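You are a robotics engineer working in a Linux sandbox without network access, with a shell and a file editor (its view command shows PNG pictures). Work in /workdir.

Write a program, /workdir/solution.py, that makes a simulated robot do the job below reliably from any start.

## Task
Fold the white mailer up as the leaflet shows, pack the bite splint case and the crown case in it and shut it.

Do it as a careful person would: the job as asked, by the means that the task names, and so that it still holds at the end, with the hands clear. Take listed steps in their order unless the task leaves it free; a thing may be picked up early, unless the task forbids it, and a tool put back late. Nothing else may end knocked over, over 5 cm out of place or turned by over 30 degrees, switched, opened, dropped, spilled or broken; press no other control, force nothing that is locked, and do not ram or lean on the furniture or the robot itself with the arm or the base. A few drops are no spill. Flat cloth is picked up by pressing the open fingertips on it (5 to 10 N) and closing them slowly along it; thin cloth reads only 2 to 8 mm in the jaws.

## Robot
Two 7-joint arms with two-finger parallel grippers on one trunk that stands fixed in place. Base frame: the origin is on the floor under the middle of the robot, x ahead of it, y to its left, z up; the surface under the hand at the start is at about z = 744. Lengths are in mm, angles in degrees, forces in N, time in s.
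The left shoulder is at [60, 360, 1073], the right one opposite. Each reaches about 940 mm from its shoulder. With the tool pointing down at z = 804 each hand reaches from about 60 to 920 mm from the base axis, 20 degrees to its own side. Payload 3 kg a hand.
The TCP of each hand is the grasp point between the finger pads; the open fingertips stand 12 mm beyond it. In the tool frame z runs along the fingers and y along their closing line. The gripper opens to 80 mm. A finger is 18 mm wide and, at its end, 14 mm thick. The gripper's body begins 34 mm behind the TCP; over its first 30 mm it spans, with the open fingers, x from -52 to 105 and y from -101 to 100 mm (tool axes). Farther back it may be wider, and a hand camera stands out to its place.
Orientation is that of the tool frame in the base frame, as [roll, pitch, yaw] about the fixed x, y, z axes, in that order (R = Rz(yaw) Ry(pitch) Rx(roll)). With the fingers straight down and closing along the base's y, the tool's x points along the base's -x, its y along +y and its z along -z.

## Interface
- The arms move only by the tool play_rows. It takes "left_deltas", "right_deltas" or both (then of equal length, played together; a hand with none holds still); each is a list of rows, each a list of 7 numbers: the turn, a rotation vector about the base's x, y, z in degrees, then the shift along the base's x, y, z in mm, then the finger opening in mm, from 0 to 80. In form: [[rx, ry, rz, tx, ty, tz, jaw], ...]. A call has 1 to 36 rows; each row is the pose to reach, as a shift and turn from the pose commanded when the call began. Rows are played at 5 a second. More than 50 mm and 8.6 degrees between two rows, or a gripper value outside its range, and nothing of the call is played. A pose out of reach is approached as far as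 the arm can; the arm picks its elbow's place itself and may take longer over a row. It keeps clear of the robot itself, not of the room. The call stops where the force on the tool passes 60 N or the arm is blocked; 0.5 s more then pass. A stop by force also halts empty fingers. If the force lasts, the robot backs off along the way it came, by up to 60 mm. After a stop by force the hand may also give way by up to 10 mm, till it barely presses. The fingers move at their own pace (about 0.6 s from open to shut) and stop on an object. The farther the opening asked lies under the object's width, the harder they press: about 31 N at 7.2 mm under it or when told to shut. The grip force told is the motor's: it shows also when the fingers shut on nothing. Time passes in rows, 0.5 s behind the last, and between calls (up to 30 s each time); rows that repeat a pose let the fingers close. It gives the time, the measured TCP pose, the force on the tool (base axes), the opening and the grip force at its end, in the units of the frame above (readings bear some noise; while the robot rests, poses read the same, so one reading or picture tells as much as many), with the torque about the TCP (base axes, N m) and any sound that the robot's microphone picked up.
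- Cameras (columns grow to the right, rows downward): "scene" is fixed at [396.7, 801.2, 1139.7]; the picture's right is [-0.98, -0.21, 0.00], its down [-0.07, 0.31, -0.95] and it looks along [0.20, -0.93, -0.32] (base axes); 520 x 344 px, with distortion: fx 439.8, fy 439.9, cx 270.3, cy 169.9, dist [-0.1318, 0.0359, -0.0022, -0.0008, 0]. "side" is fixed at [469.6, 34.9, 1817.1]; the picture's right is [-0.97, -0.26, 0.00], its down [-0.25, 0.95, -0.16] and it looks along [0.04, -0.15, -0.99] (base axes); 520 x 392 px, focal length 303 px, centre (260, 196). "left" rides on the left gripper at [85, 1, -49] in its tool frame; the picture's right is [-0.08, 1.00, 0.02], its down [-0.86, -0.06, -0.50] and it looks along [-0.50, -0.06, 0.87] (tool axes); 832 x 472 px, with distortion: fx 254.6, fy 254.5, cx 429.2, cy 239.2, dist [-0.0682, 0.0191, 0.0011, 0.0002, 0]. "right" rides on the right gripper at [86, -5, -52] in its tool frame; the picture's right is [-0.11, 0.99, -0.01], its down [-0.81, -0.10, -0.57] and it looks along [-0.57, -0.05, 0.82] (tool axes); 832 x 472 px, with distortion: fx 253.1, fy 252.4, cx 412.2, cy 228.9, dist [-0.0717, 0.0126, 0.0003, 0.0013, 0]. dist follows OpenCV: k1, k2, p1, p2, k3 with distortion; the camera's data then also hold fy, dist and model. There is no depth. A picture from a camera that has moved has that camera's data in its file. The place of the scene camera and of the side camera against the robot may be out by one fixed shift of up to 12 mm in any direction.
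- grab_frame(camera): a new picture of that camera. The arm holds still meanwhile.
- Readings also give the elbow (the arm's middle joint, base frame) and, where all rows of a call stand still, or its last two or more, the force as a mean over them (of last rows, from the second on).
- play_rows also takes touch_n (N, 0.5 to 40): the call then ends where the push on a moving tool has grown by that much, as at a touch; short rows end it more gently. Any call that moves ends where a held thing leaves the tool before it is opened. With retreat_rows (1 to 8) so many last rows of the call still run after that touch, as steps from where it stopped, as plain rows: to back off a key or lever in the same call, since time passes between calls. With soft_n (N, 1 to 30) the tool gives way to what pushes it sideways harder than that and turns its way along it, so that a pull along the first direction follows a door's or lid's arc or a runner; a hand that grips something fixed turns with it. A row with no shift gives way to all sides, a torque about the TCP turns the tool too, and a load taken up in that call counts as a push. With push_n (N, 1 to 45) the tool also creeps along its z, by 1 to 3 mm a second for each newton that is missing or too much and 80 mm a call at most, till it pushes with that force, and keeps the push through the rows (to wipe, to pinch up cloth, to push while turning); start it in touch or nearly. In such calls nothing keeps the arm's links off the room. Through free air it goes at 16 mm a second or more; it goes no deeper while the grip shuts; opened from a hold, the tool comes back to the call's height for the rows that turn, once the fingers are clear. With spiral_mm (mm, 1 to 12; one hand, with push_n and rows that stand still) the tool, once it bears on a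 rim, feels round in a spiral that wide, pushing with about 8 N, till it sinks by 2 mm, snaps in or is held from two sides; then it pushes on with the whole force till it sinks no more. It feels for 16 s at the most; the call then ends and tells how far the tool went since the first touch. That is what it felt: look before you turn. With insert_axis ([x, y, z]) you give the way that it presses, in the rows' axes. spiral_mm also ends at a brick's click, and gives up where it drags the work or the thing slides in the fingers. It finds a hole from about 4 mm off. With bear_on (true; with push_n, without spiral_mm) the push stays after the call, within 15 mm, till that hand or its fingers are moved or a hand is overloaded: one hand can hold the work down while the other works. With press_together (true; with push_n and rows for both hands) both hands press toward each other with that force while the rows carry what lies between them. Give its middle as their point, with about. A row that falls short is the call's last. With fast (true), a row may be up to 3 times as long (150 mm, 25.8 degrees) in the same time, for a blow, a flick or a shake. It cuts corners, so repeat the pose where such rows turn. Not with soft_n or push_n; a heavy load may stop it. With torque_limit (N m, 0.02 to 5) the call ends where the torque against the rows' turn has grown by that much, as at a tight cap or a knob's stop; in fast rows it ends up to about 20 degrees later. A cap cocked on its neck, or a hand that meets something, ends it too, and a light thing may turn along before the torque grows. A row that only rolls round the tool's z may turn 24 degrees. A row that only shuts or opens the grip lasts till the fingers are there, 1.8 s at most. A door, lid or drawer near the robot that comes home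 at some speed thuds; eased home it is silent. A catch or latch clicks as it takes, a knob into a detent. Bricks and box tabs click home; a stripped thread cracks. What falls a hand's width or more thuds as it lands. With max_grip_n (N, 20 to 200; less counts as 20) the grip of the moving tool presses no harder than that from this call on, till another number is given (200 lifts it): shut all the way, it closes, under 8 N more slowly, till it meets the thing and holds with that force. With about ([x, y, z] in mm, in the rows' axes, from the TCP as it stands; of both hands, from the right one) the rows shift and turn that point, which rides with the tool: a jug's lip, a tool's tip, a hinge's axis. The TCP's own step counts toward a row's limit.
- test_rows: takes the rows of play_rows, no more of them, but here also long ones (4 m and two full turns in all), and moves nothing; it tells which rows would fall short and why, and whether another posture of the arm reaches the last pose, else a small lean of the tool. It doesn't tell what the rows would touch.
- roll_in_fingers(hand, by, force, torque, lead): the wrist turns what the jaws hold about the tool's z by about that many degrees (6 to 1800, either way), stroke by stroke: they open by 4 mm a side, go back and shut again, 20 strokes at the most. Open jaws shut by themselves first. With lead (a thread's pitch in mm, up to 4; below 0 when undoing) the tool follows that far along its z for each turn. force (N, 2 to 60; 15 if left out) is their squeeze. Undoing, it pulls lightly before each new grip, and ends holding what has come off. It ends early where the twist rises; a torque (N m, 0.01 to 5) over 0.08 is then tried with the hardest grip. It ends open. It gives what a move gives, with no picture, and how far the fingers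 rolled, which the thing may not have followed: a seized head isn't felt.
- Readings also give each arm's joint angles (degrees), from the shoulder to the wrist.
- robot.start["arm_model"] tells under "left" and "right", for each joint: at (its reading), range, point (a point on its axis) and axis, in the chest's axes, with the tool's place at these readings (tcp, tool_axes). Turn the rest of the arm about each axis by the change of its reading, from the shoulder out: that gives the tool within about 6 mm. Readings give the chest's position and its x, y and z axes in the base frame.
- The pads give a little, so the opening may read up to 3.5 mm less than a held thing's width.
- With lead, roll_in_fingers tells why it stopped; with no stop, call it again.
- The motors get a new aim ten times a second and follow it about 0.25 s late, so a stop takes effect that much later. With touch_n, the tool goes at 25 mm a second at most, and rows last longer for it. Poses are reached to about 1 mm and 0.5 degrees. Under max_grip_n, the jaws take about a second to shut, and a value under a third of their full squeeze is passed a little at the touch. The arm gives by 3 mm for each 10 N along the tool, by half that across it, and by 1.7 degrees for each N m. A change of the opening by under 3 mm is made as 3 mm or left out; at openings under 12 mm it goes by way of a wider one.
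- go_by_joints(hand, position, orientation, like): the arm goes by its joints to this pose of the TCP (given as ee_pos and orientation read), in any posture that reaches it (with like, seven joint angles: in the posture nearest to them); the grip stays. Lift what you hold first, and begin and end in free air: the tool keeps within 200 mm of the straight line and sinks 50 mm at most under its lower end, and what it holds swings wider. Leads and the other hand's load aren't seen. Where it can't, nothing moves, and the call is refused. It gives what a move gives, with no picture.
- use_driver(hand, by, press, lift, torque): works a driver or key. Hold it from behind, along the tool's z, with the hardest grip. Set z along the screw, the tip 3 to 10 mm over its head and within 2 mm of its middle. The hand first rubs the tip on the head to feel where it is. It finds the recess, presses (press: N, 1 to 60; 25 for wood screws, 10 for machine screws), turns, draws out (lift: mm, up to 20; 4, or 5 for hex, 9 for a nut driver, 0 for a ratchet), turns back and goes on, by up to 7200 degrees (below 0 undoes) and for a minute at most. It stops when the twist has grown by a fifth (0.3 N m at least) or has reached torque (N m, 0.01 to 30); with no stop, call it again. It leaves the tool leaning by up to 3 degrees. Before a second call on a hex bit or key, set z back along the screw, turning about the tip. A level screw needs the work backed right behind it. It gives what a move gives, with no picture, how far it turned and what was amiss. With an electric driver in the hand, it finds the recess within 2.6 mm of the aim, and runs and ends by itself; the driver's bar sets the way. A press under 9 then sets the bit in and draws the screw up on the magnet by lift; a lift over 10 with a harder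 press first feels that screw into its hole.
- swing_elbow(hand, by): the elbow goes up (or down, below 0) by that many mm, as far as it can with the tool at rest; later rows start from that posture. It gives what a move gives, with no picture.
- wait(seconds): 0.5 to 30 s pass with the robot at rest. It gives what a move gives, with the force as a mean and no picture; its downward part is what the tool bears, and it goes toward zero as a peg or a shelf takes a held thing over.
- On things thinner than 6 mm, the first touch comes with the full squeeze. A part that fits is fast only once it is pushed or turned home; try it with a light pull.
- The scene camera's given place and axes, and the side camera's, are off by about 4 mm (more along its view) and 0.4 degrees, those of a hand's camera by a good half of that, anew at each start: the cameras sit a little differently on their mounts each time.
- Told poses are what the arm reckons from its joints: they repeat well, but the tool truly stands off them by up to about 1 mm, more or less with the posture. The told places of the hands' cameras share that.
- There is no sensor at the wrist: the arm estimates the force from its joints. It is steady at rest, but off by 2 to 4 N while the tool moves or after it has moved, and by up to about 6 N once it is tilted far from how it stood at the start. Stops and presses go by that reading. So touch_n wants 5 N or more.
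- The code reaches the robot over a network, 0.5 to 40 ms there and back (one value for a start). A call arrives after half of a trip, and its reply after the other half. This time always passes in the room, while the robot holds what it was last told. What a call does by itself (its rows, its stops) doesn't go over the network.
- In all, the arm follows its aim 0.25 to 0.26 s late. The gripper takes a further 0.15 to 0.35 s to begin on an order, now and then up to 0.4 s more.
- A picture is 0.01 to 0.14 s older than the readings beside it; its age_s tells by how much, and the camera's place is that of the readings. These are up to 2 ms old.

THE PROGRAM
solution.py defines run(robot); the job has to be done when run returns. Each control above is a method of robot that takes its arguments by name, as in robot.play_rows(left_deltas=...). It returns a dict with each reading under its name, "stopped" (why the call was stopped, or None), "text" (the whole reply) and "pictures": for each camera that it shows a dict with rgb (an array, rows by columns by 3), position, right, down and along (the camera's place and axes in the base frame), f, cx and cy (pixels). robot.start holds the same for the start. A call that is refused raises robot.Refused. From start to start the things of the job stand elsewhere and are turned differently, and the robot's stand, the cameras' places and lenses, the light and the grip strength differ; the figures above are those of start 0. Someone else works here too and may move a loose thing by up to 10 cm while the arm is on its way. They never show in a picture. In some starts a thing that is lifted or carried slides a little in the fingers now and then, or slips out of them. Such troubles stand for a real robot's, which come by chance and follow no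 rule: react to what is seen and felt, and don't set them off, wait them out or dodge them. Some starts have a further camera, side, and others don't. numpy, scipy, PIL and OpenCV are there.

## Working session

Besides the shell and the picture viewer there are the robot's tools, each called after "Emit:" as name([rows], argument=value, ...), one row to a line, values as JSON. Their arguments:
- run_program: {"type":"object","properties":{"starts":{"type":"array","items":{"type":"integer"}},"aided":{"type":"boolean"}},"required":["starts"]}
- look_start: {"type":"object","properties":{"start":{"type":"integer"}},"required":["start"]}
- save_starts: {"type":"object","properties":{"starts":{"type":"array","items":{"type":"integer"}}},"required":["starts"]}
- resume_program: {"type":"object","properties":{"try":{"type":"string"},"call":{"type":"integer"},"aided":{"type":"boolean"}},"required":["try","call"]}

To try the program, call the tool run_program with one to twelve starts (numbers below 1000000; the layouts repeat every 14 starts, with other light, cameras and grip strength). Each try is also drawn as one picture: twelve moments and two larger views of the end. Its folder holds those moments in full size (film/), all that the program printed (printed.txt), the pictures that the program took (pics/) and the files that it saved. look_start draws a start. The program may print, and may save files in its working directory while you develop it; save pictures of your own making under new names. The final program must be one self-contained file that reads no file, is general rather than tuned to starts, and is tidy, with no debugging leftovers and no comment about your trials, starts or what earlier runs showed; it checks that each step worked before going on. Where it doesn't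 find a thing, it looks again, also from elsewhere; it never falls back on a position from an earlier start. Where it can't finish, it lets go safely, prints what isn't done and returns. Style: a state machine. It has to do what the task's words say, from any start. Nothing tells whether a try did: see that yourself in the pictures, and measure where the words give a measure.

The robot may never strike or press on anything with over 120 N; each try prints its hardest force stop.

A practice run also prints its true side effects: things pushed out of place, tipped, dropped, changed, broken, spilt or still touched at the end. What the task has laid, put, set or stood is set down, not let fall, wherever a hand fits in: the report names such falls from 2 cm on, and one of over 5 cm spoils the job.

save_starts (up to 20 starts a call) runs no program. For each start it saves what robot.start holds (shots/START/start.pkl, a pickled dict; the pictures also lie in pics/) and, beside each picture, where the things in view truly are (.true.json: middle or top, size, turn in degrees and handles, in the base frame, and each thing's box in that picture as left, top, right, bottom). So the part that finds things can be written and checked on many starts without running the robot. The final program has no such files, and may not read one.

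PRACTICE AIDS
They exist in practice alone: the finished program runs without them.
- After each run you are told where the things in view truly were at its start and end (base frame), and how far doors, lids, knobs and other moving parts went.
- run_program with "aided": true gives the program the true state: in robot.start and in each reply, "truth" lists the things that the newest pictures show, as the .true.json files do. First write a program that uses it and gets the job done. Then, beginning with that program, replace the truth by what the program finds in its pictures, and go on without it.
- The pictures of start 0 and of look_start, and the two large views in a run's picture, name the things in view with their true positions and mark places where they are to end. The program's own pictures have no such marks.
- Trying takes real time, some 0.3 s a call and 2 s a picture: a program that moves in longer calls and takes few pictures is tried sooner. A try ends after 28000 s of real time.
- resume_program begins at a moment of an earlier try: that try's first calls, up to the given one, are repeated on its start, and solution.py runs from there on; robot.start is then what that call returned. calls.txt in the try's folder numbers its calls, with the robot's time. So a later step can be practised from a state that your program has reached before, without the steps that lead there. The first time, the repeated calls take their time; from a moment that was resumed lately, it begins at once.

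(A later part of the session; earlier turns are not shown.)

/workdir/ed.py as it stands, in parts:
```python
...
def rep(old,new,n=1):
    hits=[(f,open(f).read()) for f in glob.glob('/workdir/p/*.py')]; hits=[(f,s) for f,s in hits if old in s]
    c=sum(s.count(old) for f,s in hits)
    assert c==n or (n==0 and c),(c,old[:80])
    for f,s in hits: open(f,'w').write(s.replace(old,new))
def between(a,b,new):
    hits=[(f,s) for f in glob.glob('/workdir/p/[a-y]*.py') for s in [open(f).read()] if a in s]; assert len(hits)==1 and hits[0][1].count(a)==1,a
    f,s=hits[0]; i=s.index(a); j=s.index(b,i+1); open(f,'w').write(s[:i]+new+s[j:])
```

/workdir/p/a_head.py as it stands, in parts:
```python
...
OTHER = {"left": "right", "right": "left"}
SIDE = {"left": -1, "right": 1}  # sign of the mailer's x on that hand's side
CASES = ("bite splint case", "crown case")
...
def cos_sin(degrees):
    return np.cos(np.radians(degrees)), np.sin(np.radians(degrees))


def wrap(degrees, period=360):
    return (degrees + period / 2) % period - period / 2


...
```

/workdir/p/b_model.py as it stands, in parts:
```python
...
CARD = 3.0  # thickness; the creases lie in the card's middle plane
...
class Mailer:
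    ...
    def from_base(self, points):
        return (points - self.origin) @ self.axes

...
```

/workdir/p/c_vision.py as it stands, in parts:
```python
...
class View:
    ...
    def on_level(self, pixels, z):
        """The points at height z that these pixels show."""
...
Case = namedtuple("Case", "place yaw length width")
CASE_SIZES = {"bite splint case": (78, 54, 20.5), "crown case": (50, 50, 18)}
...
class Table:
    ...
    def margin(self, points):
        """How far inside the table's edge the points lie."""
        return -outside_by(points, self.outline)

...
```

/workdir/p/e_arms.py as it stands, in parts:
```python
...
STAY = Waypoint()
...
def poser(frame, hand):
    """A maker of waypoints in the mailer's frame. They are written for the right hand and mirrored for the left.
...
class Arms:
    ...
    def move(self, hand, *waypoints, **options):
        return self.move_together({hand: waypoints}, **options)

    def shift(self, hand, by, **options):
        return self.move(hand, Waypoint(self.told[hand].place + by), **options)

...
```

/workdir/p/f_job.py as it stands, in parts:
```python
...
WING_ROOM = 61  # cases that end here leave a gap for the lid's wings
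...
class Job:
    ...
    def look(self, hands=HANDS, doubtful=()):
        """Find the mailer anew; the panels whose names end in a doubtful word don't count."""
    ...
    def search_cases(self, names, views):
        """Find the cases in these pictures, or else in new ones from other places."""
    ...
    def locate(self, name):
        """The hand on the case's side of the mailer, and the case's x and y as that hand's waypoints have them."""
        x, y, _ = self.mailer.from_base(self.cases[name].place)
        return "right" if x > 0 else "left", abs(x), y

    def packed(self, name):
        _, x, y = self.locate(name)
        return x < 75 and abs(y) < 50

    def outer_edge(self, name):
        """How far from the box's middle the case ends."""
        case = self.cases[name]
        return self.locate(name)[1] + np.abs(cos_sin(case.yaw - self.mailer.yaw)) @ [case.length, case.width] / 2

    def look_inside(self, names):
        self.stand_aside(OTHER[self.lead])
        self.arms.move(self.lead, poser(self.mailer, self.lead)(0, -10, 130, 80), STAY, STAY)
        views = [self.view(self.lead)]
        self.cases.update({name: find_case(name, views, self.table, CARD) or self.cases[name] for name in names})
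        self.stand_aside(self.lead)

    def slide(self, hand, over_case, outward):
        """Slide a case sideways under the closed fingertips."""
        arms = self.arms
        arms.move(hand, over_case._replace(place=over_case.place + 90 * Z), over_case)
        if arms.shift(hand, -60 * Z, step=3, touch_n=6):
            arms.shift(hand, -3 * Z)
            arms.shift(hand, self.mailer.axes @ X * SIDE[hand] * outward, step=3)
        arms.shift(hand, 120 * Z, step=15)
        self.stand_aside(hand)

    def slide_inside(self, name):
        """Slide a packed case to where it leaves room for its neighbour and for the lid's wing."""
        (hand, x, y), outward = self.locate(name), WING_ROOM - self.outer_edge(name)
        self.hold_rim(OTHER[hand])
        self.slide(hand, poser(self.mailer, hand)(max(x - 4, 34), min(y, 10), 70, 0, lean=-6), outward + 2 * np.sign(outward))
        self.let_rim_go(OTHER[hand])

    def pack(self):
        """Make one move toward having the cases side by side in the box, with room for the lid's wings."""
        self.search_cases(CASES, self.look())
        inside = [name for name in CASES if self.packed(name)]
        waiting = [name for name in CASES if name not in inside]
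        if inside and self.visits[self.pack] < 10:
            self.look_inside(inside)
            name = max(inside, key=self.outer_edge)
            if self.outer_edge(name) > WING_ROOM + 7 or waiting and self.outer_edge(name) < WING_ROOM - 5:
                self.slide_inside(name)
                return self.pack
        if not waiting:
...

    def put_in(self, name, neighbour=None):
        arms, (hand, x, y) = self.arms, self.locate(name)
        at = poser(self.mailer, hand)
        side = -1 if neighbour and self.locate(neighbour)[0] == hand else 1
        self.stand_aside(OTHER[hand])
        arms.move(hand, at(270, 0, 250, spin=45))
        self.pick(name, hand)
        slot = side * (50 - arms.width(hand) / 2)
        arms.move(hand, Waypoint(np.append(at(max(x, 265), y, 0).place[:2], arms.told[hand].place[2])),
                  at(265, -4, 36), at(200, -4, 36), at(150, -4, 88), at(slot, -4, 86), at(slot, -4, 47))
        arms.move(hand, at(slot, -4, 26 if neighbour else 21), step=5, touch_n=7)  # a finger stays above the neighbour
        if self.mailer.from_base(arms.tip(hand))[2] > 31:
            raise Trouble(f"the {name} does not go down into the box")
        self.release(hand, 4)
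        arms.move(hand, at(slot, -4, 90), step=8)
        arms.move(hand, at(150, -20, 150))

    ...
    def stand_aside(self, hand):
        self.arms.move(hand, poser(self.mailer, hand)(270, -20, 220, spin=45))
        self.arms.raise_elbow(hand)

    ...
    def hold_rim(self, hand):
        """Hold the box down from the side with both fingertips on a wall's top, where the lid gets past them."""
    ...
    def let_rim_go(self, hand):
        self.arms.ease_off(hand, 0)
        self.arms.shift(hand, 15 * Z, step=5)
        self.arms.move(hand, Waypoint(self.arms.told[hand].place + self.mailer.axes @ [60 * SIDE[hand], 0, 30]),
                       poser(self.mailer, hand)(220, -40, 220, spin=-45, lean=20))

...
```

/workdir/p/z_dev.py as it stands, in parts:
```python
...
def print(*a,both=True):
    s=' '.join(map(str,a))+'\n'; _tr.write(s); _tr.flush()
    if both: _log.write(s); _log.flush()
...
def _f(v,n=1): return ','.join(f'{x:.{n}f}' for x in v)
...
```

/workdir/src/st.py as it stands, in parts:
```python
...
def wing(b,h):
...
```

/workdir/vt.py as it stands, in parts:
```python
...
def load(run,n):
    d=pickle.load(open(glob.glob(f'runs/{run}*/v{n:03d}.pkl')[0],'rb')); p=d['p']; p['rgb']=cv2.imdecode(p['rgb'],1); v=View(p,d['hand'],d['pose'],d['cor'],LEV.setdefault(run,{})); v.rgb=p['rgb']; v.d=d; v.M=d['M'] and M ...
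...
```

```bash
cd /workdir && ls runs/081_start63 | head -50; ls runs/081_start63/pics | sed -n 1,200p | tr '\n' ' '; cat p/z_dev.py
```

```text
calls.txt
film
film.png
log.txt
pics
printed.txt
s000.pkl
s006.pkl
s021.pkl
s027.pkl
s037.pkl
s043.pkl
s065.pkl
s138.pkl
s174.pkl
s208.pkl
s247.pkl
s291.pkl
s321.pkl
s328.pkl
s351.pkl
s363.pkl
s375.pkl
s378.pkl
s381.pkl
s384.pkl
solution.py
trace.txt
v002.pkl
v003.pkl
v005.pkl
v006.pkl
v009.pkl
v011.pkl
v013.pkl
v023.pkl
v024.pkl
v026.pkl
v027.pkl
v029.pkl
v030.pkl
v039.pkl
v040.pkl
v042.pkl
v043.pkl
v058.pkl
v059.pkl
v061.pkl
v062.pkl
v064.pkl
000_left.json 000_left.png 000_right.json 000_right.png 000_scene.json 000_scene.png 000_side.json 000_side.png 002_left.json 002_left.png 003_right.json 003_right.png 005_left.json 005_left.png 006_right.json 006_right.png 010_right.json 010_right.png 012_right.json 012_right.png 015_right.json 015_right.png 027_left.json 027_left.png 028_right.json 028_right.png 030_left.json 030_left.png 031_right.json 031_right.png 034_left.json 034_left.png 035_right.json 035_right.png 047_left.json 047_left.png 048_right.json 048_right.png 050_left.json 050_left.png 051_right.json 051_right.png 070_left.json 070_left.png 071_right.json 071_right.png 074_left.json 074_left.png 075_right.json 075_right.png 077_left.json 077_left.png 078_right.json 078_right.png 081_left.json 081_left.png 082_right.json 082_right.png 101_left.json 101_left.png 102_right.json 102_right.png 123_left.json 123_left.png 124_right.json 124_right.png 145_left.json 145_left.png 146_right.json 146_right.png 166_left.json 166_left.png 167_right.json 167_right.png 169_left.json 169_left.png 170_right.json 170_right.png 188_left.json 188_left.png 205_left.json 205_left.png 206_right.json 206_right.png 208_left.json 208_left.png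 209_right.json 209_right.png 225_left.json 225_left.png 237_right.json 237_right.png 248_left.json 248_left.png 284_left.json 284_left.png 288_left.json 288_left.png 289_right.json 289_right.png 295_right.json 295_right.png 331_right.json 331_right.png 335_left.json 335_left.png 336_right.json 336_right.png 338_left.json 338_left.png 339_right.json 339_right.png 341_left.json 341_left.png 342_right.json 342_right.png 346_right.json 346_right.png 348_right.json 348_right.png 350_right.json 350_right.png 366_left.json 366_left.png 367_right.json 367_right.png 373_left.json 373_left.png 374_right.json 374_right.png 376_left.json 376_left.png 377_right.json 377_right.png 379_left.json 379_left.png 380_right.json 380_right.png 382_left.json 382_left.png 383_right.json 383_right.png 385_left.json 385_left.png 386_right.json 386_right.png 397_left.json 397_left.png 398_right.json 398_right.png 412_left.json 412_left.png 413_right.json 413_right.png 422_left.json 422_left.png 423_right.json 423_right.png 425_left.json 425_left.png 426_right.json 426_right.png 428_left.json 428_left.png 429_right.json 429_right.png 431_left.json 431_left.png 432_right.json 432_right.png 

# ======== development layer (not part of the final program)
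import pickle as _pk, sys as _sys, json as _js, builtins as _bi, traceback as _tb
_log=open('log.txt','w'); _tr=open('trace.txt','w'); D=dict(truth={},n=0,job=None,pic=0,fresh=set())
def print(*a,both=True):
    s=' '.join(map(str,a))+'\n'; _tr.write(s); _tr.flush()
    if both: _log.write(s); _log.flush()
SH={'front wall':'F','back wall':'B','lid':'lid','tuck flap':'tuck','left lid wing':'Lw','right lid wing':'Rw','left front ear':'LFe','right front ear':'RFe','left back ear':'LBe','right back ear':'RBe','left outer wall':'Lo','left wall top':'Lt','left inner wall':'Li','right outer wall':'Ro','right wall top':'Rt','right inner wall':'Ri'}
def _f(v,n=1): return ','.join(f'{x:.{n}f}' for x in v)
def _angles():
    T=D['truth']; return ' '.join(f"{v}={T['white mailer '+k]['now']:.0f}" for k,v in SH.items() if 'white mailer '+k in D['fresh'] and abs(T['white mailer '+k]['now'])>1.5 and (abs(T['white mailer '+k]['now']-90)>1.5 or v in('lid','tuck','Lw','Rw')))
def _err():
    M=D['job'].mailer; m=D['truth'].get('white mailer')
    if M is None or m is None or 'white mailer' not in D['fresh']: return ''
    return f"@{_f(M.from_base(np.array(m['centre']))-[0,0,1.5])} y{wrap(m['yaw']-M.yaw):.1f}"+(f" TILT{m['tilt']}" if m['tilt'] else '')
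def _wrap(cls,name):
    def deco(f):
        old=getattr(cls,name)
        def new(s,*a,**k): return f(old,s,*a,**k)
        new.__name__=name; setattr(cls,name,new)
    return deco
@_wrap(Arms,'call')
def _(old,s,control,**k):
    r=old(s,control,**k); D['n']+=1
    if r.get('truth'): D['truth'].update({t['name']:t for t in r['truth']}); D['fresh']={t['name'] for t in r['truth']}
    K=tuple(h+x for h in HANDS for x in ('_ee_pos','_orientation','_contact_force','_mean force','_still pressing','_torque','_width','_finger_force','_joint angles','_elbow',' joints allow'))+('time_s','chest','stops so far')
    if control!='grab_frame':
        fr=_sys._getframe()
        while fr and not isinstance(fr.f_locals.get('self'),Job): fr=fr.f_back
        where=f'{fr.f_code.co_name}:{fr.f_lineno}' if fr else '?'
        for l in r['text'].split('\n'):
            if l and not l.startswith(K): print('  NOTE',D['n'],where,l[:170],both='touch_n' not in k or 'reach' in l or 'held' in l)
        M=D['job'].mailer
        if M: print(' ',D['n'],where,*[f"|{h[0]} {_f(M.from_base(s.tip(h)))} F {_f(s.force(h)@M.axes,0)} w{s.width(h):.1f} e{_f(np.array(s.reading[h+'_elbow'])[1:]*[-SIDE[h],1],0)} j{_f(np.array(s.reading[h+'_joint angles'])[[0,2]],0)}" +(f" T{_f(np.array(s.reading[h+'_torque'])@M.axes,1)}" if D.get('T') else '') for h in HANDS if h+'_deltas' in k or k.get('hand')==h or control=='wait' and k['seconds']>1 or np.linalg.norm(s.force(h))>8],'|',_angles(),_err(),both=False)
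    return r
@_wrap(Job,'view')
def _(old,s,hand):
    r=s.arms.call('grab_frame',camera=hand); p=r['pictures'][hand]; M=s.mailer
    _pk.dump(dict(p={**p,'rgb':cv2.imencode('.png',np.asarray(p['rgb']))[1]},hand=hand,pose=s.arms.pose(hand),cor=dict(s.corrections),truth=dict(D['truth']),fresh=D['fresh'],state=D.get('state'),M=M and (M.origin,M.yaw,M.angles)),open(f"v{D['n']:03d}.pkl",'wb'))
    return View(p,hand,s.arms.pose(hand),s.corrections,s.colour_levels)
_refine=refine
def refine(*a,**k):
    r=_refine(*a,**k); D['agree']=r[1]; return r
@_wrap(Job,'look')
def _(old,s,*a,**k):
    M=s.mailer
    try: return old(s,*a,**k)
    finally: print('  look',D['n'],'moved',_f(M.from_base(s.mailer.origin)[:2]),f'{wrap(s.mailer.yaw-M.yaw):.1f}','L',D.get('agree'),_err(),_angles())
@_wrap(Job,'measure')
def _(old,s,v,panel,*a):
    r=old(s,v,panel,*a); t=D['truth'].get('white mailer '+panel.replace('wing','lid wing')); print('  measure',panel,r,t and t['now'],both=bool(not t or abs(r-t['now'])>5)); return r
@_wrap(Job,'likeliest')
def _(old,s,views,P,shapes):
    r=old(s,views,P,shapes)
    print('  shape',P[0],r,[int(sum(v.misfit(Mailer(s.mailer.origin,s.mailer.yaw,s.mailer.angles|dict(zip(P,a))),s.table) for v in views)) for a in shapes.values()],_angles(),both=r not in('flat','rolled')); return r
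_find_case=find_case
def find_case(name,*a):
    c=_find_case(name,*a); t=D['truth'].get(name)
    if c and t: print('  case',name[:5],'err',_f(c.place[:2]-t['centre'][:2]),f"y{wrap(c.yaw-t['yaw'],90):.0f}",_f(np.array([c.length,c.width])-t['size'][:2]),both=bool(np.linalg.norm(c.place[:2]-t['centre'][:2])>5))
    else: print('  case',name[:5],c and _f(c.place),both=not c)
    return c
_plan=plan_layout
def plan_layout(*a):
    p=_plan(*a); print('  plan',f'{p.cost:.0f}',_f(p.poses[-1].origin,0),'from',_f(p.poses[0].origin,0),round(p.poses[0].yaw),_err(),{k[:5]:_f(v[:2],0) for k,v in p.parking.items()}); return p
class _Stop(Exception): pass
def _state(old,s):
    D['state']=old.__name__; M=s.mailer
    print('==',old.__name__,'call',D['n'],f"t{s.arms.reading['time_s']:.0f}")
    _pk.dump(dict(state=old.__name__,n=D['n'],M=M and (M.origin.tolist(),float(M.yaw),M.angles),cor={h:v.tolist() for h,v in s.corrections.items()},table=s.table and (float(s.table.height),s.table.outline.tolist()),told={h:(t.place.tolist(),t.axes.tolist(),float(t.jaw)) for h,t in s.arms.told.items()},cases={k:(c.place.tolist(),*map(float,c[1:])) for k,c in s.cases.items()},extra={k:v for k,v in vars(s).items() if isinstance(v,(str,int,float))}),open(f"s{D['n']:03d}.pkl",'wb'))
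    if old.__name__==STOP: raise _Stop
    return old(s)
for _n in 'survey arrange calibrate crease_ears lift_first_flap raise_front_wall raise_back_wall roll_first_side roll_second_side pack crease_wings crease_tuck_flap shut inspect'.split():
    if hasattr(Job,_n): _wrap(Job,_n)(_state)
def run(robot):
    j=D['job']=Job(robot)
    if robot.start.get('truth'): D['truth']={t['name']:t for t in robot.start['truth']}
    if RESUME:
        R=RESUME; D['n']=R['n']; j.mailer=R['M'] and Mailer(*R['M']); j.corrections.update({h:np.array(v) for h,v in R['cor'].items()})
        if R['table']: j.table=Table.__new__(Table); j.table.height=R['table'][0]; j.table.outline=np.array(R['table'][1])
        j.arms.told={h:Waypoint(np.array(t[0]),np.array(t[1]),t[2]) for h,t in R['told'].items()}
        j.cases={k:Case(np.array(c[0]),*c[1:]) for k,c in R['cases'].items()}; vars(j).update(R['extra'])
        def first(): del j.survey; return getattr(j,R['state'])
        j.survey=first
    try: j.run()
    except _Stop: pass
    except Exception: print(_tb.format_exc())
    M=j.mailer; T=D['truth']
    if M: print('END',f"t{j.arms.reading['time_s']:.0f}",_angles(),*[f"{n[:5]} {_f(M.from_base(np.array(T[n]['centre'])),0)} y{wrap(T[n]['yaw']-M.yaw,90):.0f}" for n in CASES if n in T])
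```

```bash
cd /workdir && python - <<'E'
import pickle,numpy as np,cv2
for n in (323,324):
    d=pickle.load(open(f'runs/081_start63/v{n}.pkl','rb'))
    print(n,d['hand'],d['M'][0],d['M'][1])
    for k in ('bite splint case','crown case','white mailer'): print(d['truth'].get(k))
ims=[cv2.imread(f'runs/081_start63/pics/{n}.png') for n in ('366_left','367_right')]
cv2.imwrite('v/a.png',np.vstack(ims))
E
cat runs/081_start63/printed.txt | tail -30
```

```text
323 left [564.88858773   6.50058807 730.70008225] -89.07268237250713
{'name': 'bite splint case', 'centre': [564.0, -64.0, 759.0], 'size': [74.0, 51.0, 20.0], 'yaw': 2.0, 'tilt': 90, 'foot_top_z': [732.0, 786.0]}
{'name': 'crown case', 'centre': [468.0, 306.0, 739.0], 'size': [48.0, 48.0, 18.0], 'yaw': 71.0, 'tilt': 0, 'foot_top_z': [730.0, 748.0]}
{'name': 'white mailer', 'centre': [565.0, 4.0, 732.0], 'size': [176.0, 113.0, 3.0], 'yaw': -89.0, 'tilt': 0, 'foot_top_z': [730.0, 733.0]}
324 right [564.88858773   6.50058807 730.70008225] -89.07268237250713
{'name': 'bite splint case', 'centre': [564.0, -64.0, 759.0], 'size': [74.0, 51.0, 20.0], 'yaw': 2.0, 'tilt': 90, 'foot_top_z': [732.0, 786.0]}
{'name': 'crown case', 'centre': [468.0, 306.0, 739.0], 'size': [48.0, 48.0, 18.0], 'yaw': 71.0, 'tilt': 0, 'foot_top_z': [730.0, 748.0]}
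{'name': 'white mailer', 'centre': [565.0, 4.0, 732.0], 'size': [176.0, 113.0, 3.0], 'yaw': -89.0, 'tilt': 0, 'foot_top_z': [730.0, 733.0]}
```

View /workdir/v/a.png

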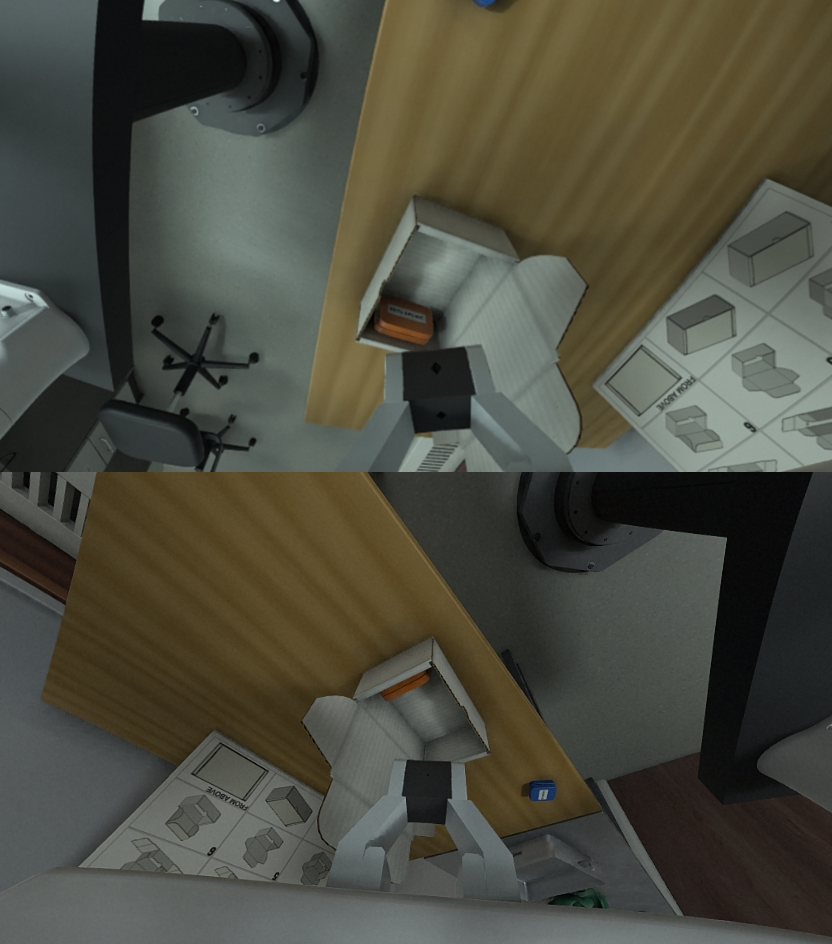

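```bash
cd /workdir && grep -n "def find_case" -B42 -A48 p/c_vision.py; grep -h -A1 "left the tool" runs/0[5-8]*/trace.txt | grep -v "^--" | grep -v NOTE | cut -c1-70
```

```text
152-
153-    for reach in (10, 6, 3, 3):
154-        matches = [match_edges(mailer, view, panels, reach) for view in views]
155-        fit = least_squares(misses, np.zeros(free.sum()), loss="soft_l1", f_scale=reach / 4, diff_step=1e-3)
156-        mailer, lens = unpack(fit.x)
157-        corrections.update(lens)
158-    return mailer, 5 * np.sum(np.abs(fit.fun[free.sum() + 14:]) < 1.5)
159-
160-
161-def find_blank(views):
162-    """The flat blank, wherever it lies on the table, with the table's height."""
163-    mailer = Mailer([0, 0, TABLE_ABOUT], 0)
164-    anywhere = grid(np.arange(420, 900, 14), np.arange(-500, 501, 14), 0)
165-    mailer = search(mailer, views, PANELS, anywhere, range(0, 360, 8), band=14)
166-    nearby = grid(np.arange(-15, 16, 5), np.arange(-15, 16, 5), 0)
167-    mailer = search(mailer, views, PANELS, np.array([nearby + z * Z for z in range(-24, 25, 8)]),
168-                    range(-6, 7, 2), band=6)
169-    mailer, agreeing = refine(mailer, views, PANELS, height=True)
170-    if agreeing < 700:
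171-        raise Trouble("the flat mailer is not to be seen")
172-    return mailer
173-
174-
175-def crease_angle(mailer, views, panel, candidates):
176-    """The bend of a panel's crease that agrees best with the pictures."""
177-    carried = [panel]
178-    for name, (parent, *_) in PANELS.items():
179-        if parent in carried:
180-            carried.append(name)
181-    inner, outer = (np.array([mailer.to_base(mailer.bent(panel, angle).rims(carried, 4, out)) for angle in candidates])
182-                    for out in (-4, 4))
183-    scores, others = 0, [name for name in PANELS if name not in carried]
184-    for view in views:
185-        clear = view.read(view.cover(mailer, others), view.project((inner + outer) / 2)) < 0.5
186-        scores += np.nansum(clear * (view.wood_at(outer) - 2 * view.wood_at(inner)), axis=-1)
187-    return float(np.median(np.array(candidates)[scores > scores.max() - 1]))
188-
189-
190-Case = namedtuple("Case", "place yaw length width")
191-CASE_SIZES = {"bite splint case": (78, 54, 20.5), "crown case": (50, 50, 18)}
192-
193-
194:def find_case(name, views, table, raised=0.0):
195-    """The patch of the case's colour on the table that has most nearly the case's size, or None."""
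196-    length, width, height = CASE_SIZES[name]
197-    found = []
198-    for view in views:
199-        patches = cv2.morphologyEx(np.uint8(view.colours[name]), cv2.MORPH_OPEN, np.ones((3, 3), np.uint8))
200-        patches = cv2.morphologyEx(patches, cv2.MORPH_CLOSE, np.ones((15, 15), np.uint8))
201-        for contour in cv2.findContours(patches, cv2.RETR_EXTERNAL, cv2.CHAIN_APPROX_SIMPLE)[0]:
202-            if cv2.contourArea(contour) < 100:
203-                continue
204-            outline = cv2.convexHull(contour)[:, 0]
205-            # A block's footprint is what its outline covers both at its foot and at its top.
206-            area, footprint = cv2.intersectConvexConvex(*(
207-                cv2.convexHull(np.float32(view.on_level(outline, table.height + raised + z)[:, :2])) for z in (0, height)))
208-            if area < 500:
209-                continue
210-            middle, sides, yaw = cv2.minAreaRect(footprint)
211-            case = Case(np.array([*middle, table.height]), yaw + 90 * (sides[0] < sides[1]), max(sides), min(sides))
212-            misfit = np.abs(np.log([case.length / length, case.width / width])).sum()
213-            if misfit < 0.6 and table.margin(case.place) > -10:
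214-                found.append((misfit + np.linalg.norm(case.place - view.place) / 1000, case))
215-    return min(found, key=lambda item: item[0])[1] if found else None
216-
217-
218-class Table:
219-    """The table's outline and height, and what stands on it besides the things of the job."""
220-
221-    CELL = 8
222-
223-    def __init__(self, views, mailer):
224-        self.height = mailer.origin[2]
225-        self.cells = grid(np.arange(280, 1120, self.CELL), np.arange(-800, 801, self.CELL), self.height)
226-        seen = np.array([view.wood_at(self.cells) for view in views])
227-        self.bare = np.sign((seen > 0.5).sum(axis=0) - 1.1 * (seen < 0.5).sum(axis=0))
228-        self.bare[outside_by(self.cells, mailer.to_base(BLANK)) < 10] = 0
229-        self.outline = max((self.rectangle(yaw) for yaw in range(-35, 36)), key=lambda fit: fit[0])[1]
230-        self.distances = None
231-
232-    def rectangle(self, yaw):
233-        """The rectangle so turned that holds the most wood and the least else; its far side is out of reach."""
234-        within = self.cells[..., 0] < 950
235-        x, y, _ = (self.cells[within] @ turn(Z, yaw)).T
236-        xs, ys = np.arange(0, 1400, 4), np.arange(-1200, 1200, 4)
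237-        beyond = np.histogram2d(x, y, (xs, ys), weights=self.bare[within])[0][::-1].cumsum(axis=0)[::-1].cumsum(axis=1)
238-        gain = beyond - np.minimum.accumulate(beyond, axis=1) + 0.01 * xs[:-1, None]
239-        near, left = np.unravel_index(gain.argmax(), gain.shape)
240-        right = left - beyond[near, left::-1].argmin()
241-        return gain.max(), np.array(list(product((xs[near], xs[-1]), ys[[left + 1, right + 1]], (0,)))) @ turn(Z, -yaw)
242-
  276 crank:993 |l -88.7,56.9,56.7 F 1,2,4 w2.1 e254,1178 j23,-12 |r 1
  298 press_tabs_home:1143 |l -81.6,-14.2,67.0 F -3,-2,24 w0.0 e284,13
  314 roll_over:1156 |l -82.7,-13.7,66.6 F -2,-6,25 w0.0 e282,1326 j18
  277 roll_over:1156 |l -81.3,-14.2,66.2 F -2,-1,25 w0.0 e260,1328 j29
  240 roll_over:1156 |l -81.8,-2.8,29.2 F 2,2,2 w13.0 e237,1302 j35,-8
  278 roll_over:1156 |l -83.2,-12.9,66.4 F -2,-4,25 w0.0 e260,1327 j29
  256 roll_over:1157 |l -137.9,2.5,5.8 F 0,-7,35 w0.0 e281,1274 j16,7 
  283 roll_over:1157 |l -83.8,-3.6,28.2 F -1,2,1 w13.4 e236,1285 j29,2
  505 withdraw:797 |l -44.5,-1.0,119.9 F -3,-2,-1 w38.9 e268,1321 j20,
  18 park:856 |r -128.2,-276.0,40.6 F 2,1,0 w18.6 e301,1163 j7,14 |  @
arrange: stopped in row 4 (right hand): the held thing left the tool; 
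  367 pack:1209 |l -187.2,-4.4,50.2 F -1,-0,-2 w0.0 e301,1335 j16,4 | 
pack: stopped in row 20 (left hand): the held thing left the tool; the
  368 withdraw:798 |l -187.3,-4.4,49.1 F -0,-0,-2 w0.0 e301,1334 j16,4
  343 pack:1209 |l -155.1,-3.7,82.8 F 2,1,0 w3.6 e295,1327 j14,10 |  @
pack: stopped in row 22 (left hand): the held thing left the tool; the
  344 withdraw:798 |l -155.1,-3.6,82.8 F 1,2,0 w0.0 e295,1327 j14,10 |
  306 roll_over:1160 |l -83.2,-3.6,25.8 F 2,-2,1 w13.9 e242,1275 j25,8
  398 pack:1230 |r 362.2,31.4,36.2 F 1,2,-0 w33.3 e335,1311 j11,-13 | 
  237 roll_over:1163 |l -138.4,2.2,5.2 F 1,-3,35 w0.0 e290,1285 j13,9 
  263 press_tabs_home:1180 |l -136.2,2.8,5.3 F 3,-7,35 w0.0 e285,1290 
  298 roll_over:1163 |l -84.4,-4.3,26.8 F 1,2,1 w11.0 e232,1278 j28,6 
  303 press_tabs_home:1180 |l -84.9,-3.8,25.9 F 1,1,-0 w11.2 e231,1278
  288 roll_over:1163 |l -83.6,-13.5,66.2 F 0,1,25 w0.0 e269,1323 j25,2
  326 put_in:1271 |l -139.2,-4.0,87.2 F 0,1,2 w0.0 e285,1337 j25,-3 | 
  264 roll_over:1169 |l -76.8,-3.0,28.4 F 3,1,1 w22.9 e269,1289 j17,13
  266 roll_over:1169 |l -84.1,-4.1,27.6 F 1,2,4 w8.8 e259,1290 j21,10 
  267 roll_over:1169 |l -83.1,-4.0,27.1 F 2,-1,3 w13.3 e258,1290 j21,1
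  411 put_in:1276 |l -364.4,-4.7,37.3 F -0,1,1 w0.0 e343,1325 j7,-6 | 
  286 roll_over:1169 |l -83.3,-13.7,66.0 F 0,-0,25 w0.0 e257,1321 j29,
  236 roll_over:1169 |l -76.4,-3.4,29.7 F 4,1,1 w24.1 e250,1299 j28,-1
  291 roll_over:1169 |l -82.0,-12.9,66.5 F -0,-3,25 w0.0 e263,1324 j28
  222 roll_over:1169 |l -81.6,-2.8,27.5 F 1,3,-3 w13.5 e249,1310 j33,-
  278 press_tabs_home:1186 |l -82.5,-12.3,66.4 F -2,0,1 w0.0 e268,1335
  310 put_in:1278 |r 26.3,-4.2,60.4 F -0,-2,1 w38.5 e177,1278 j50,-13 
  267 roll_over:1171 |l -82.9,-4.3,28.2 F -0,1,1 w13.5 e231,1274 j28,6
  372 put_in:1265 |l -24.7,-4.4,47.2 F 0,-2,1 w27.0 e220,1285 j34,0 | 
  261 roll_over:1171 |l -135.8,2.1,4.4 F 1,-4,36 w0.0 e272,1277 j16,12
  384 put_in:1265 |l -100.0,-4.0,87.6 F -1,0,1 w0.0 e271,1333 j26,2 | 
  298 roll_over:1171 |l -82.4,-3.8,27.5 F 2,0,-1 w13.2 e262,1299 j23,6
  343 put_in:1265 |l -100.9,-3.2,86.9 F -0,-0,0 w0.5 e273,1331 j25,2 |
  290 roll_over:1171 |l -82.7,-4.0,28.2 F 2,-0,1 w12.9 e235,1277 j28,6
  260 roll_over:1174 |l -135.3,1.6,5.0 F 2,-5,34 w0.0 e262,1279 j20,9 
  233 roll_over:1174 |l -76.9,-2.5,29.9 F 2,3,1 w24.0 e245,1303 j31,-4
  282 roll_over:1174 |l -80.6,-12.1,66.7 F 2,-5,25 w0.0 e255,1323 j30,
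  286 press_tabs_home:1184 |l -80.6,-11.8,66.7 F 3,-5,25 w0.0 e255,132
  281 roll_over:1174 |l -82.2,-14.2,66.3 F -0,-1,25 w0.0 e259,1322 j29
  239 roll_over:1174 |l -79.3,-4.0,29.2 F 2,3,-2 w12.1 e237,1296 j33,-
  209 roll_over:1177 |l -83.1,-3.1,28.4 F 2,-0,3 w12.4 e247,1308 j32,-
  252 roll_over:1177 |l -82.8,-14.8,67.0 F 1,-1,25 w0.0 e271,1334 j27,
  226 roll_over:1177 |l -83.9,-3.1,28.1 F -0,1,1 w14.0 e236,1290 j32,-
  227 roll_over:1177 |l -83.9,-3.1,28.1 F -0,3,1 w14.0 e236,1290 j32,-
  313 put_in:1271 |r 24.1,-3.4,53.6 F 1,0,1 w0.0 e235,1286 j28,6 |  @2
  241 roll_over:1177 |l -139.4,0.3,2.7 F -8,-12,42 w0.0 e256,1269 j20,
  284 roll_over:1177 |l -79.5,-4.0,28.8 F 1,2,2 w20.4 e234,1289 j32,-2
  285 roll_over:1177 |l -83.2,-3.7,28.3 F 2,2,1 w13.4 e235,1289 j32,-2
  229 roll_over:1177 |l -140.9,-0.1,2.9 F -3,-8,41 w0.0 e300,1284 j10,
  231 roll_over:1177 |l -140.4,0.1,2.9 F -3,-7,40 w0.0 e300,1284 j10,1
  276 roll_over:1177 |l -83.4,-3.5,28.5 F 3,-2,2 w13.9 e263,1294 j21,8
  277 roll_over:1177 |l -83.4,-3.5,28.3 F 2,-1,2 w14.2 e263,1294 j21,8
  289 roll_over:1177 |l -79.1,-3.2,28.1 F 3,2,-1 w20.1 e272,1303 j19,1
  332 put_in:1271 |l -481.1,94.3,38.0 F -0,-0,-0 w39.1 e375,1283 j0,-1
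  361 pick:855 |l -475.8,100.8,37.8 F -0,0,-0 w39.1 e353,1277 j7,-18 |
  393 put_in:1271 |l -166.7,-4.0,70.7 F -0,1,2 w0.0 e263,1337 j36,-13 
  288 roll_over:1177 |l -79.0,-3.7,28.0 F 1,2,2 w19.2 e273,1302 j18,10
  230 roll_over:1177 |l -83.3,-3.5,27.4 F 3,1,1 w12.2 e237,1296 j32,-3
  277 roll_over:1177 |l -82.7,-11.7,66.5 F -2,-4,24 w0.0 e265,1323 j25
```

```bash
cd /workdir && cat p/e_arms.py; sed -n 1,60p p/a_head.py
```

```text
# ---------------------------------------------------------------- moving

Waypoint = namedtuple("Waypoint", "place axes jaw", defaults=(None, None, None))  # None: as it is
STAY = Waypoint()
TIP = (0, 0, 12)  # between the fingertips, in the tool's frame
FINGERS_DOWN = np.array([[0, -1, 0], [-1, 0, 0], [0, 0, -1]])  # in the mailer's frame, camera at the front
ELBOW_UP = [10, -1.5, 2, 139, 0, 42.5, -33]


def poser(frame, hand):
    """A maker of waypoints in the mailer's frame. They are written for the right hand and mirrored for the left.

    The tool's point goes to x, y, z. The hand spins about the vertical, then its wrist leans
    outward and tilts toward the lid.
    """
    s = SIDE[hand]

    def at(x, y, z, jaw=None, spin=0, lean=0, tilt=0, point=TIP):
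        axes = frame.axes @ turn(X, -tilt) @ turn(Y, s * lean) @ turn(Z, s * spin) @ FINGERS_DOWN
        return Waypoint(frame.to_base([s * x, y, z]) - axes @ np.multiply(point, [1, s, 1]), axes, jaw)

    return at


class Arms:
    """Plays waypoints as rows and keeps track of what the arms were last told."""

    def __init__(self, robot):
        self.robot, self.reading, self.clicks = robot, robot.start, 0
        self.carrying, self.bearing = None, {}
        self.told = {hand: Waypoint(*self.pose(hand), np.clip(self.width(hand), 0, 80)) for hand in HANDS}

    def call(self, control, **arguments):
        try:
            reply = getattr(self.robot, control)(**arguments)
        except self.robot.Refused as refusal:
            raise Trouble(f"the robot refused: {refusal}") from refusal
        if "left_ee_pos" in reply:
            self.reading = reply
        self.clicks += str(reply.get("heard")).count("click")
        return reply

    def pose(self, hand):
        return (np.array(self.reading[f"{hand}_ee_pos"], float),
                Rotation.from_euler("xyz", self.reading[f"{hand}_orientation"], degrees=True).as_matrix())

    def tip(self, hand):
        place, axes = self.pose(hand)
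        return place + axes @ TIP

    def width(self, hand):
        return self.reading[f"{hand}_width"]

    def force(self, hand):
        return np.array(self.reading[f"{hand}_contact_force"], float)

    def take_over(self, hand, loaded=False):
        """Go on from the measured pose; a loaded arm was told to be farther in than it is."""
        place, axes = self.pose(hand)
        if loaded:
            place -= axes @ (self.force(hand) @ axes * [0.17, 0.17, 0.33])
        self.told[hand] = Waypoint(place, axes, self.told[hand].jaw)

    def rows(self, hand, waypoints, step, swing):
        """Split the way into rows. In long steps the jaws go at once, in short ones along with the hand."""
        rows, last = [], self.told[hand]
        for waypoint in waypoints:
            goal = Waypoint(*(old if new is None else new for old, new in zip(last, waypoint)))
            twist = Rotation.from_matrix(goal.axes @ last.axes.T).as_rotvec(degrees=True)
            count = int(np.ceil(max(1, np.linalg.norm(goal.place - last.place) / step, np.linalg.norm(twist) / swing)))
            rows += [Waypoint(last.place + (goal.place - last.place) * part, turn(twist, part) @ last.axes,
                              goal.jaw if step > 8 else last.jaw + (goal.jaw - last.jaw) * part)
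                     for part in np.arange(1, count + 1) / count]
            last = goal
        return rows

    def delta(self, hand, row):
        twist = Rotation.from_matrix(row.axes @ self.told[hand].axes.T).as_rotvec(degrees=True)
        return [float(value) for value in (*twist, *(row.place - self.told[hand].place), np.clip(row.jaw, 0, 80))]

    def move_together(self, ways, step=40, swing=8, patience=2, **options):
        """Move the hands along their waypoints. Where a touch that was asked for ends it, gives the hand that felt it."""
        rows = {hand: self.rows(hand, waypoints, step, swing) for hand, waypoints in ways.items()}
        count, done = max(map(len, rows.values())), 0
        rows = {hand: way + way[-1:] * (count - len(way)) for hand, way in rows.items()}
        self.bearing = {hand: push for hand, push in self.bearing.items() if hand not in ways}
        while done < count:
            deltas = {f"{hand}_deltas": [self.delta(hand, row) for row in way[done:done + 36]]
                      for hand, way in rows.items()}
            reply = self.call("play_rows", **deltas, **options)
            reason = reply["stopped"]
            if reason:
                self.recover(rows, reason)
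                if "as was asked" in reason:
                    return "left" if "left hand" in reason else "right"
                if self.carrying and "held thing left" in reason:
                    self.carrying = None
                    raise Trouble("the case has slipped out of the fingers")
                if not patience:
                    raise Trouble(reason)
                # A jolt, or card sliding out of a pinch, stops the arm too: go on with the remaining rows.
                done = min(done + int(reason.split("row ")[1].split()[0]) - 1, count - 1)
                rest = {hand: way[done:] for hand, way in rows.items()}
                return self.move_together(rest, patience=patience - 1, **options)
            done = min(done + 36, count)
            self.told.update({hand: way[done - 1] for hand, way in rows.items()})
            for hand, way in rows.items():
                if "push_n" in options:
                    self.take_over(hand, loaded=True)
                elif f"{hand} hand out of reach" in reply["text"]:
                    self.take_over(hand)
                    if np.linalg.norm(self.told[hand].place - way[done - 1].place) > 6:
                        raise Trouble(f"the {hand} arm does not get there")
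        return None

    def recover(self, hands, reason):
        """After a stop the arms stay where they are, and an overload has ended a lasting push."""
        for hand in hands:
            self.take_over(hand)
        if "passed its limit" in reason:
            for hand, push in self.bearing.items():
                self.take_over(hand)
                self.bear_on(hand, **push)

    def move(self, hand, *waypoints, **options):
        return self.move_together({hand: waypoints}, **options)

    def shift(self, hand, by, **options):
        return self.move(hand, Waypoint(self.told[hand].place + by), **options)

    def jaws(self, hand, opening, **options):
        self.move(hand, Waypoint(jaw=opening), **options)

    def push(self, hand, newtons, rows=5, **options):
        self.move(hand, *[STAY] * rows, push_n=newtons, **options)

    def bear_on(self, hand, newtons, **options):
        """Push, and go on pushing while the other hand works."""
        self.push(hand, newtons, bear_on=True, **options)
        self.bearing = {hand: dict(options, newtons=newtons)}

    def ease_off(self, hand, clear=8):
        """End a push by drawing back slowly."""
        place, axes = self.pose(hand)
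        self.take_over(hand, loaded=True)
        self.move(hand, Waypoint(place - clear * axes[:, 2]), step=3)
        self.take_over(hand)

    def wait(self, seconds):
        self.call("wait", seconds=seconds)

    def raise_elbow(self, hand):
        """Undo the twist that the arm gathers over time; it would lead the elbow down or toward the other arm."""
        place, axes, _ = self.told[hand]
        if np.abs(np.subtract(self.reading[f"{hand}_joint angles"], ELBOW_UP)[[0, 2]]).max() > 25:
            with suppress(Trouble):
                self.call("go_by_joints", hand=hand, position=place.tolist(), like=ELBOW_UP,
                          orientation=Rotation.from_matrix(axes).as_euler("xyz", degrees=True).tolist())
            self.wait(0.5)
        self.take_over(hand)


"""Fold the white mailer, pack the bite splint case and the crown case in it, and shut it.

A state machine (class Job) works through the leaflet's steps with both hands. The hand
cameras find the mailer and the cases anew before each step and check the step afterwards.
Card springs back, so a flap that has to stay up by itself is bent well past its place and
held there until the crease has set.

Units are mm, degrees, N and s. The mailer's frame has its origin on the table under the
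middle of the floor panel, y toward the lid and z up.
"""
from collections import Counter, namedtuple
from contextlib import suppress
from itertools import product

import cv2
import numpy as np
from scipy import ndimage
from scipy.optimize import least_squares
from scipy.spatial import ConvexHull
from scipy.spatial.transform import Rotation

HANDS = ("left", "right")
OTHER = {"left": "right", "right": "left"}
SIDE = {"left": -1, "right": 1}  # sign of the mailer's x on that hand's side
CASES = ("bite splint case", "crown case")
X, Y, Z = np.eye(3)


class Trouble(Exception):
    """A step did not go as planned."""


# ---------------------------------------------------------------- geometry

def cos_sin(degrees):
    return np.cos(np.radians(degrees)), np.sin(np.radians(degrees))


def wrap(degrees, period=360):
    return (degrees + period / 2) % period - period / 2


def bearing(vector):
    return np.degrees(np.arctan2(vector[1], vector[0]))


def unit(vectors):
    return vectors / np.maximum(np.linalg.norm(vectors, axis=-1, keepdims=True), 1e-9)


def turn(axis, degrees):
    return Rotation.from_rotvec(np.multiply(axis, degrees), degrees=True).as_matrix()


def grid(xs, ys, z):
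    """Points of a level grid, as an array of len(xs) by len(ys) by 3."""
    return np.stack(np.meshgrid(xs, ys, [float(z)], indexing="ij"), axis=-1)[:, :, 0]


def outside_by(points, outline):
```

```bash
cd /workdir && cat ed.py && cat > /tmp/e.py <<'E'
from ed import *
between('def find_case(name, views, table, raised=0.0):','class Table:','''def overlap(first, second):
    """The area and the outline of what two convex outlines on the table share."""
    return cv2.intersectConvexConvex(*(cv2.convexHull(np.float32(outline[..., :2])) for outline in (first, second)))


def footprints(name, view, level):
    """For each patch of the case's colour, what its outline covers both at the case's foot and at its top."""
    patches = cv2.morphologyEx(np.uint8(view.colours[name]), cv2.MORPH_OPEN, np.ones((3, 3), np.uint8))
    patches = cv2.morphologyEx(patches, cv2.MORPH_CLOSE, np.ones((15, 15), np.uint8))
    for contour in cv2.findContours(patches, cv2.RETR_EXTERNAL, cv2.CHAIN_APPROX_SIMPLE)[0]:
        if cv2.contourArea(contour) > 100:
            outline = cv2.convexHull(contour)[:, 0]
            area, footprint = overlap(view.on_level(outline, level), view.on_level(outline, level + CASE_SIZES[name][2]))
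            if area > 500:
                yield footprint


def case_on(footprint, table):
    middle, sides, yaw = cv2.minAreaRect(footprint)
    return Case(np.array([*middle, table.height]), yaw + 90 * (sides[0] < sides[1]), max(sides), min(sides))


def find_case(name, views, table):
    """The patch of the case's colour on the table that has most nearly the case's size, or None."""
    length, width, _ = CASE_SIZES[name]
    found = []
    for view in views:
        for footprint in footprints(name, view, table.height):
            case = case_on(footprint, table)
            misfit = np.abs(np.log([case.length / length, case.width / width])).sum()
            if misfit < 0.6 and table.margin(case.place) > -10:
                found.append((misfit + np.linalg.norm(case.place - view.place) / 1000, case))
    return min(found, key=lambda item: item[0])[1] if found else None


def find_packed(name, views, table, mailer):
    """The case where two views agree that it is in the box, whichever face it rests on, or None."""
    pairs = product(*(footprints(name, view, table.height + CARD) for view in views))
    for area, footprint in sorted((overlap(*pair) for pair in pairs), key=lambda shared: -shared[0]):
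        if area > 300:
            case = case_on(footprint, table)
            if (np.abs(mailer.from_base(case.place)[:2]) < [82, 56]).all():
                return case
    return None


''')
between('    def packed(self, name):','    def put_in(self, name, neighbour=None):','''    def outer_edge(self, name):
        """How far from the box's middle the case ends."""
        case = self.cases[name]
        return self.locate(name)[1] + np.abs(cos_sin(case.yaw - self.mailer.yaw)) @ [case.length, case.width] / 2

    def look_inside(self):
        """The names of the cases that are in the box."""
        self.stand_aside(OTHER[self.lead])
        views = []
        for x in (45, -45):
            self.arms.move(self.lead, poser(self.mailer, self.lead)(x, -10, 130, 80), STAY, STAY)
            views.append(self.view(self.lead))
        self.arms.move(self.lead, poser(self.mailer, self.lead)(0, -10, 130))
        self.stand_aside(self.lead)
        found = {name: find_packed(name, views, self.table, self.mailer) for name in CASES}
        self.cases.update({name: case for name, case in found.items() if case})
        return [name for name in CASES if found[name]]

    def slide(self, hand, over_case, outward):
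        """Slide a case sideways under the closed fingertips."""
        arms = self.arms
        arms.move(hand, over_case._replace(place=over_case.place + 70 * Z), over_case)
        if arms.shift(hand, -80 * Z, step=3, touch_n=6):
            arms.shift(hand, -3 * Z)
            arms.shift(hand, self.mailer.axes @ X * SIDE[hand] * outward, step=3)
        arms.shift(hand, 120 * Z, step=15)
        self.stand_aside(hand)

    def slide_inside(self, name):
        """Slide a packed case to where it leaves room for its neighbour and for the lid's wing."""
        (hand, x, y), outward = self.locate(name), WING_ROOM - self.outer_edge(name)
        if self.cases[name].width < 35:  # it stands on its edge: tip it over
            outward = -40
        self.hold_rim(OTHER[hand])
        over_case = poser(self.mailer, hand)(np.clip(x - 4, 34, 60), min(y, 10), 90, 0, lean=-6)
        self.slide(hand, over_case, outward + 2 * np.sign(outward))
        self.let_rim_go(OTHER[hand])

    def slide_clear(self, name):
        """Slide a case away from the box until there is room for the open hand."""
        hand, x, y = self.locate(name)
        at = poser(self.mailer, hand)
        before_lid = y < 20
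        over_case = at(max(x, 108), min(y, 0), 90, 0, lean=15) if before_lid else at(x, y, 90, 0, spin=90, lean=25)
        self.slide(hand, over_case, 250 - max(x, 108))

    def pack(self):
        """Make one move toward having the cases side by side in the box, with room for the lid's wings."""
        views = self.look()
        inside = self.look_inside()
        waiting = [name for name in CASES if name not in inside]
        self.search_cases(waiting, views)
        if inside and self.visits[self.pack] < 10:
            name = max(inside, key=self.outer_edge)
            if self.outer_edge(name) > WING_ROOM + 7 or waiting and self.outer_edge(name) < WING_ROOM - 5:
                self.slide_inside(name)
                return self.pack
        if not waiting:
            return self.crease_wings
        _, x, y = self.locate(waiting[0])
        if x < 215 and abs(y) < 180:
            self.slide_clear(waiting[0])
        else:
            self.put_in(waiting[0], *inside)
        return self.pack

''')
rep('''_plan=plan_layout
''','''_find_packed=find_packed
def find_packed(name,*a):
    c=_find_packed(name,*a); t=D['truth'].get(name); M=D['job'].mailer
    if c and t: print('  packed',name[:5],'at',_f(M.from_base(c.place)[:2]),'true',_f(M.from_base(np.array(t['centre']))),'tilt',t['tilt'],f"y{wrap(c.yaw-t['yaw'],90):.0f}",_f(np.array([c.length,c.width])-t['size'][:2]))
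    elif c: print('  packed',name[:5],'at',_f(M.from_base(c.place)[:2]),_f([c.length,c.width]))
    elif t and abs(M.from_base(np.array(t['centre']))[0])<215: print('  not packed',name[:5],'true',_f(M.from_base(np.array(t['centre']))),'tilt',t['tilt'])
    return c
_plan=plan_layout
''')
E
python /tmp/e.py && grep -n "class Table\|def put_in\|packed(" p/*.py && ./mk resume=081_start63:321
```

```text
import glob
def rep(old,new,n=1):
    hits=[(f,open(f).read()) for f in glob.glob('/workdir/p/*.py')]; hits=[(f,s) for f,s in hits if old in s]
    c=sum(s.count(old) for f,s in hits)
    assert c==n or (n==0 and c),(c,old[:80])
    for f,s in hits: open(f,'w').write(s.replace(old,new))
def between(a,b,new):
    hits=[(f,s) for f in glob.glob('/workdir/p/[a-y]*.py') for s in [open(f).read()] if a in s]; assert len(hits)==1 and hits[0][1].count(a)==1,a
    f,s=hits[0]; i=s.index(a); j=s.index(b,i+1); open(f,'w').write(s[:i]+new+s[j:])
p/c_vision.py:229:def find_packed(name, views, table, mailer):
p/c_vision.py:240:class Table:
p/f_job.py:540:        found = {name: find_packed(name, views, self.table, self.mailer) for name in CASES}
p/f_job.py:592:    def put_in(self, name, neighbour=None):
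p/z_dev.py:64:def find_packed(name,*a):
p/z_dev.py:65:    c=_find_packed(name,*a); t=D['truth'].get(name); M=D['job'].mailer
```

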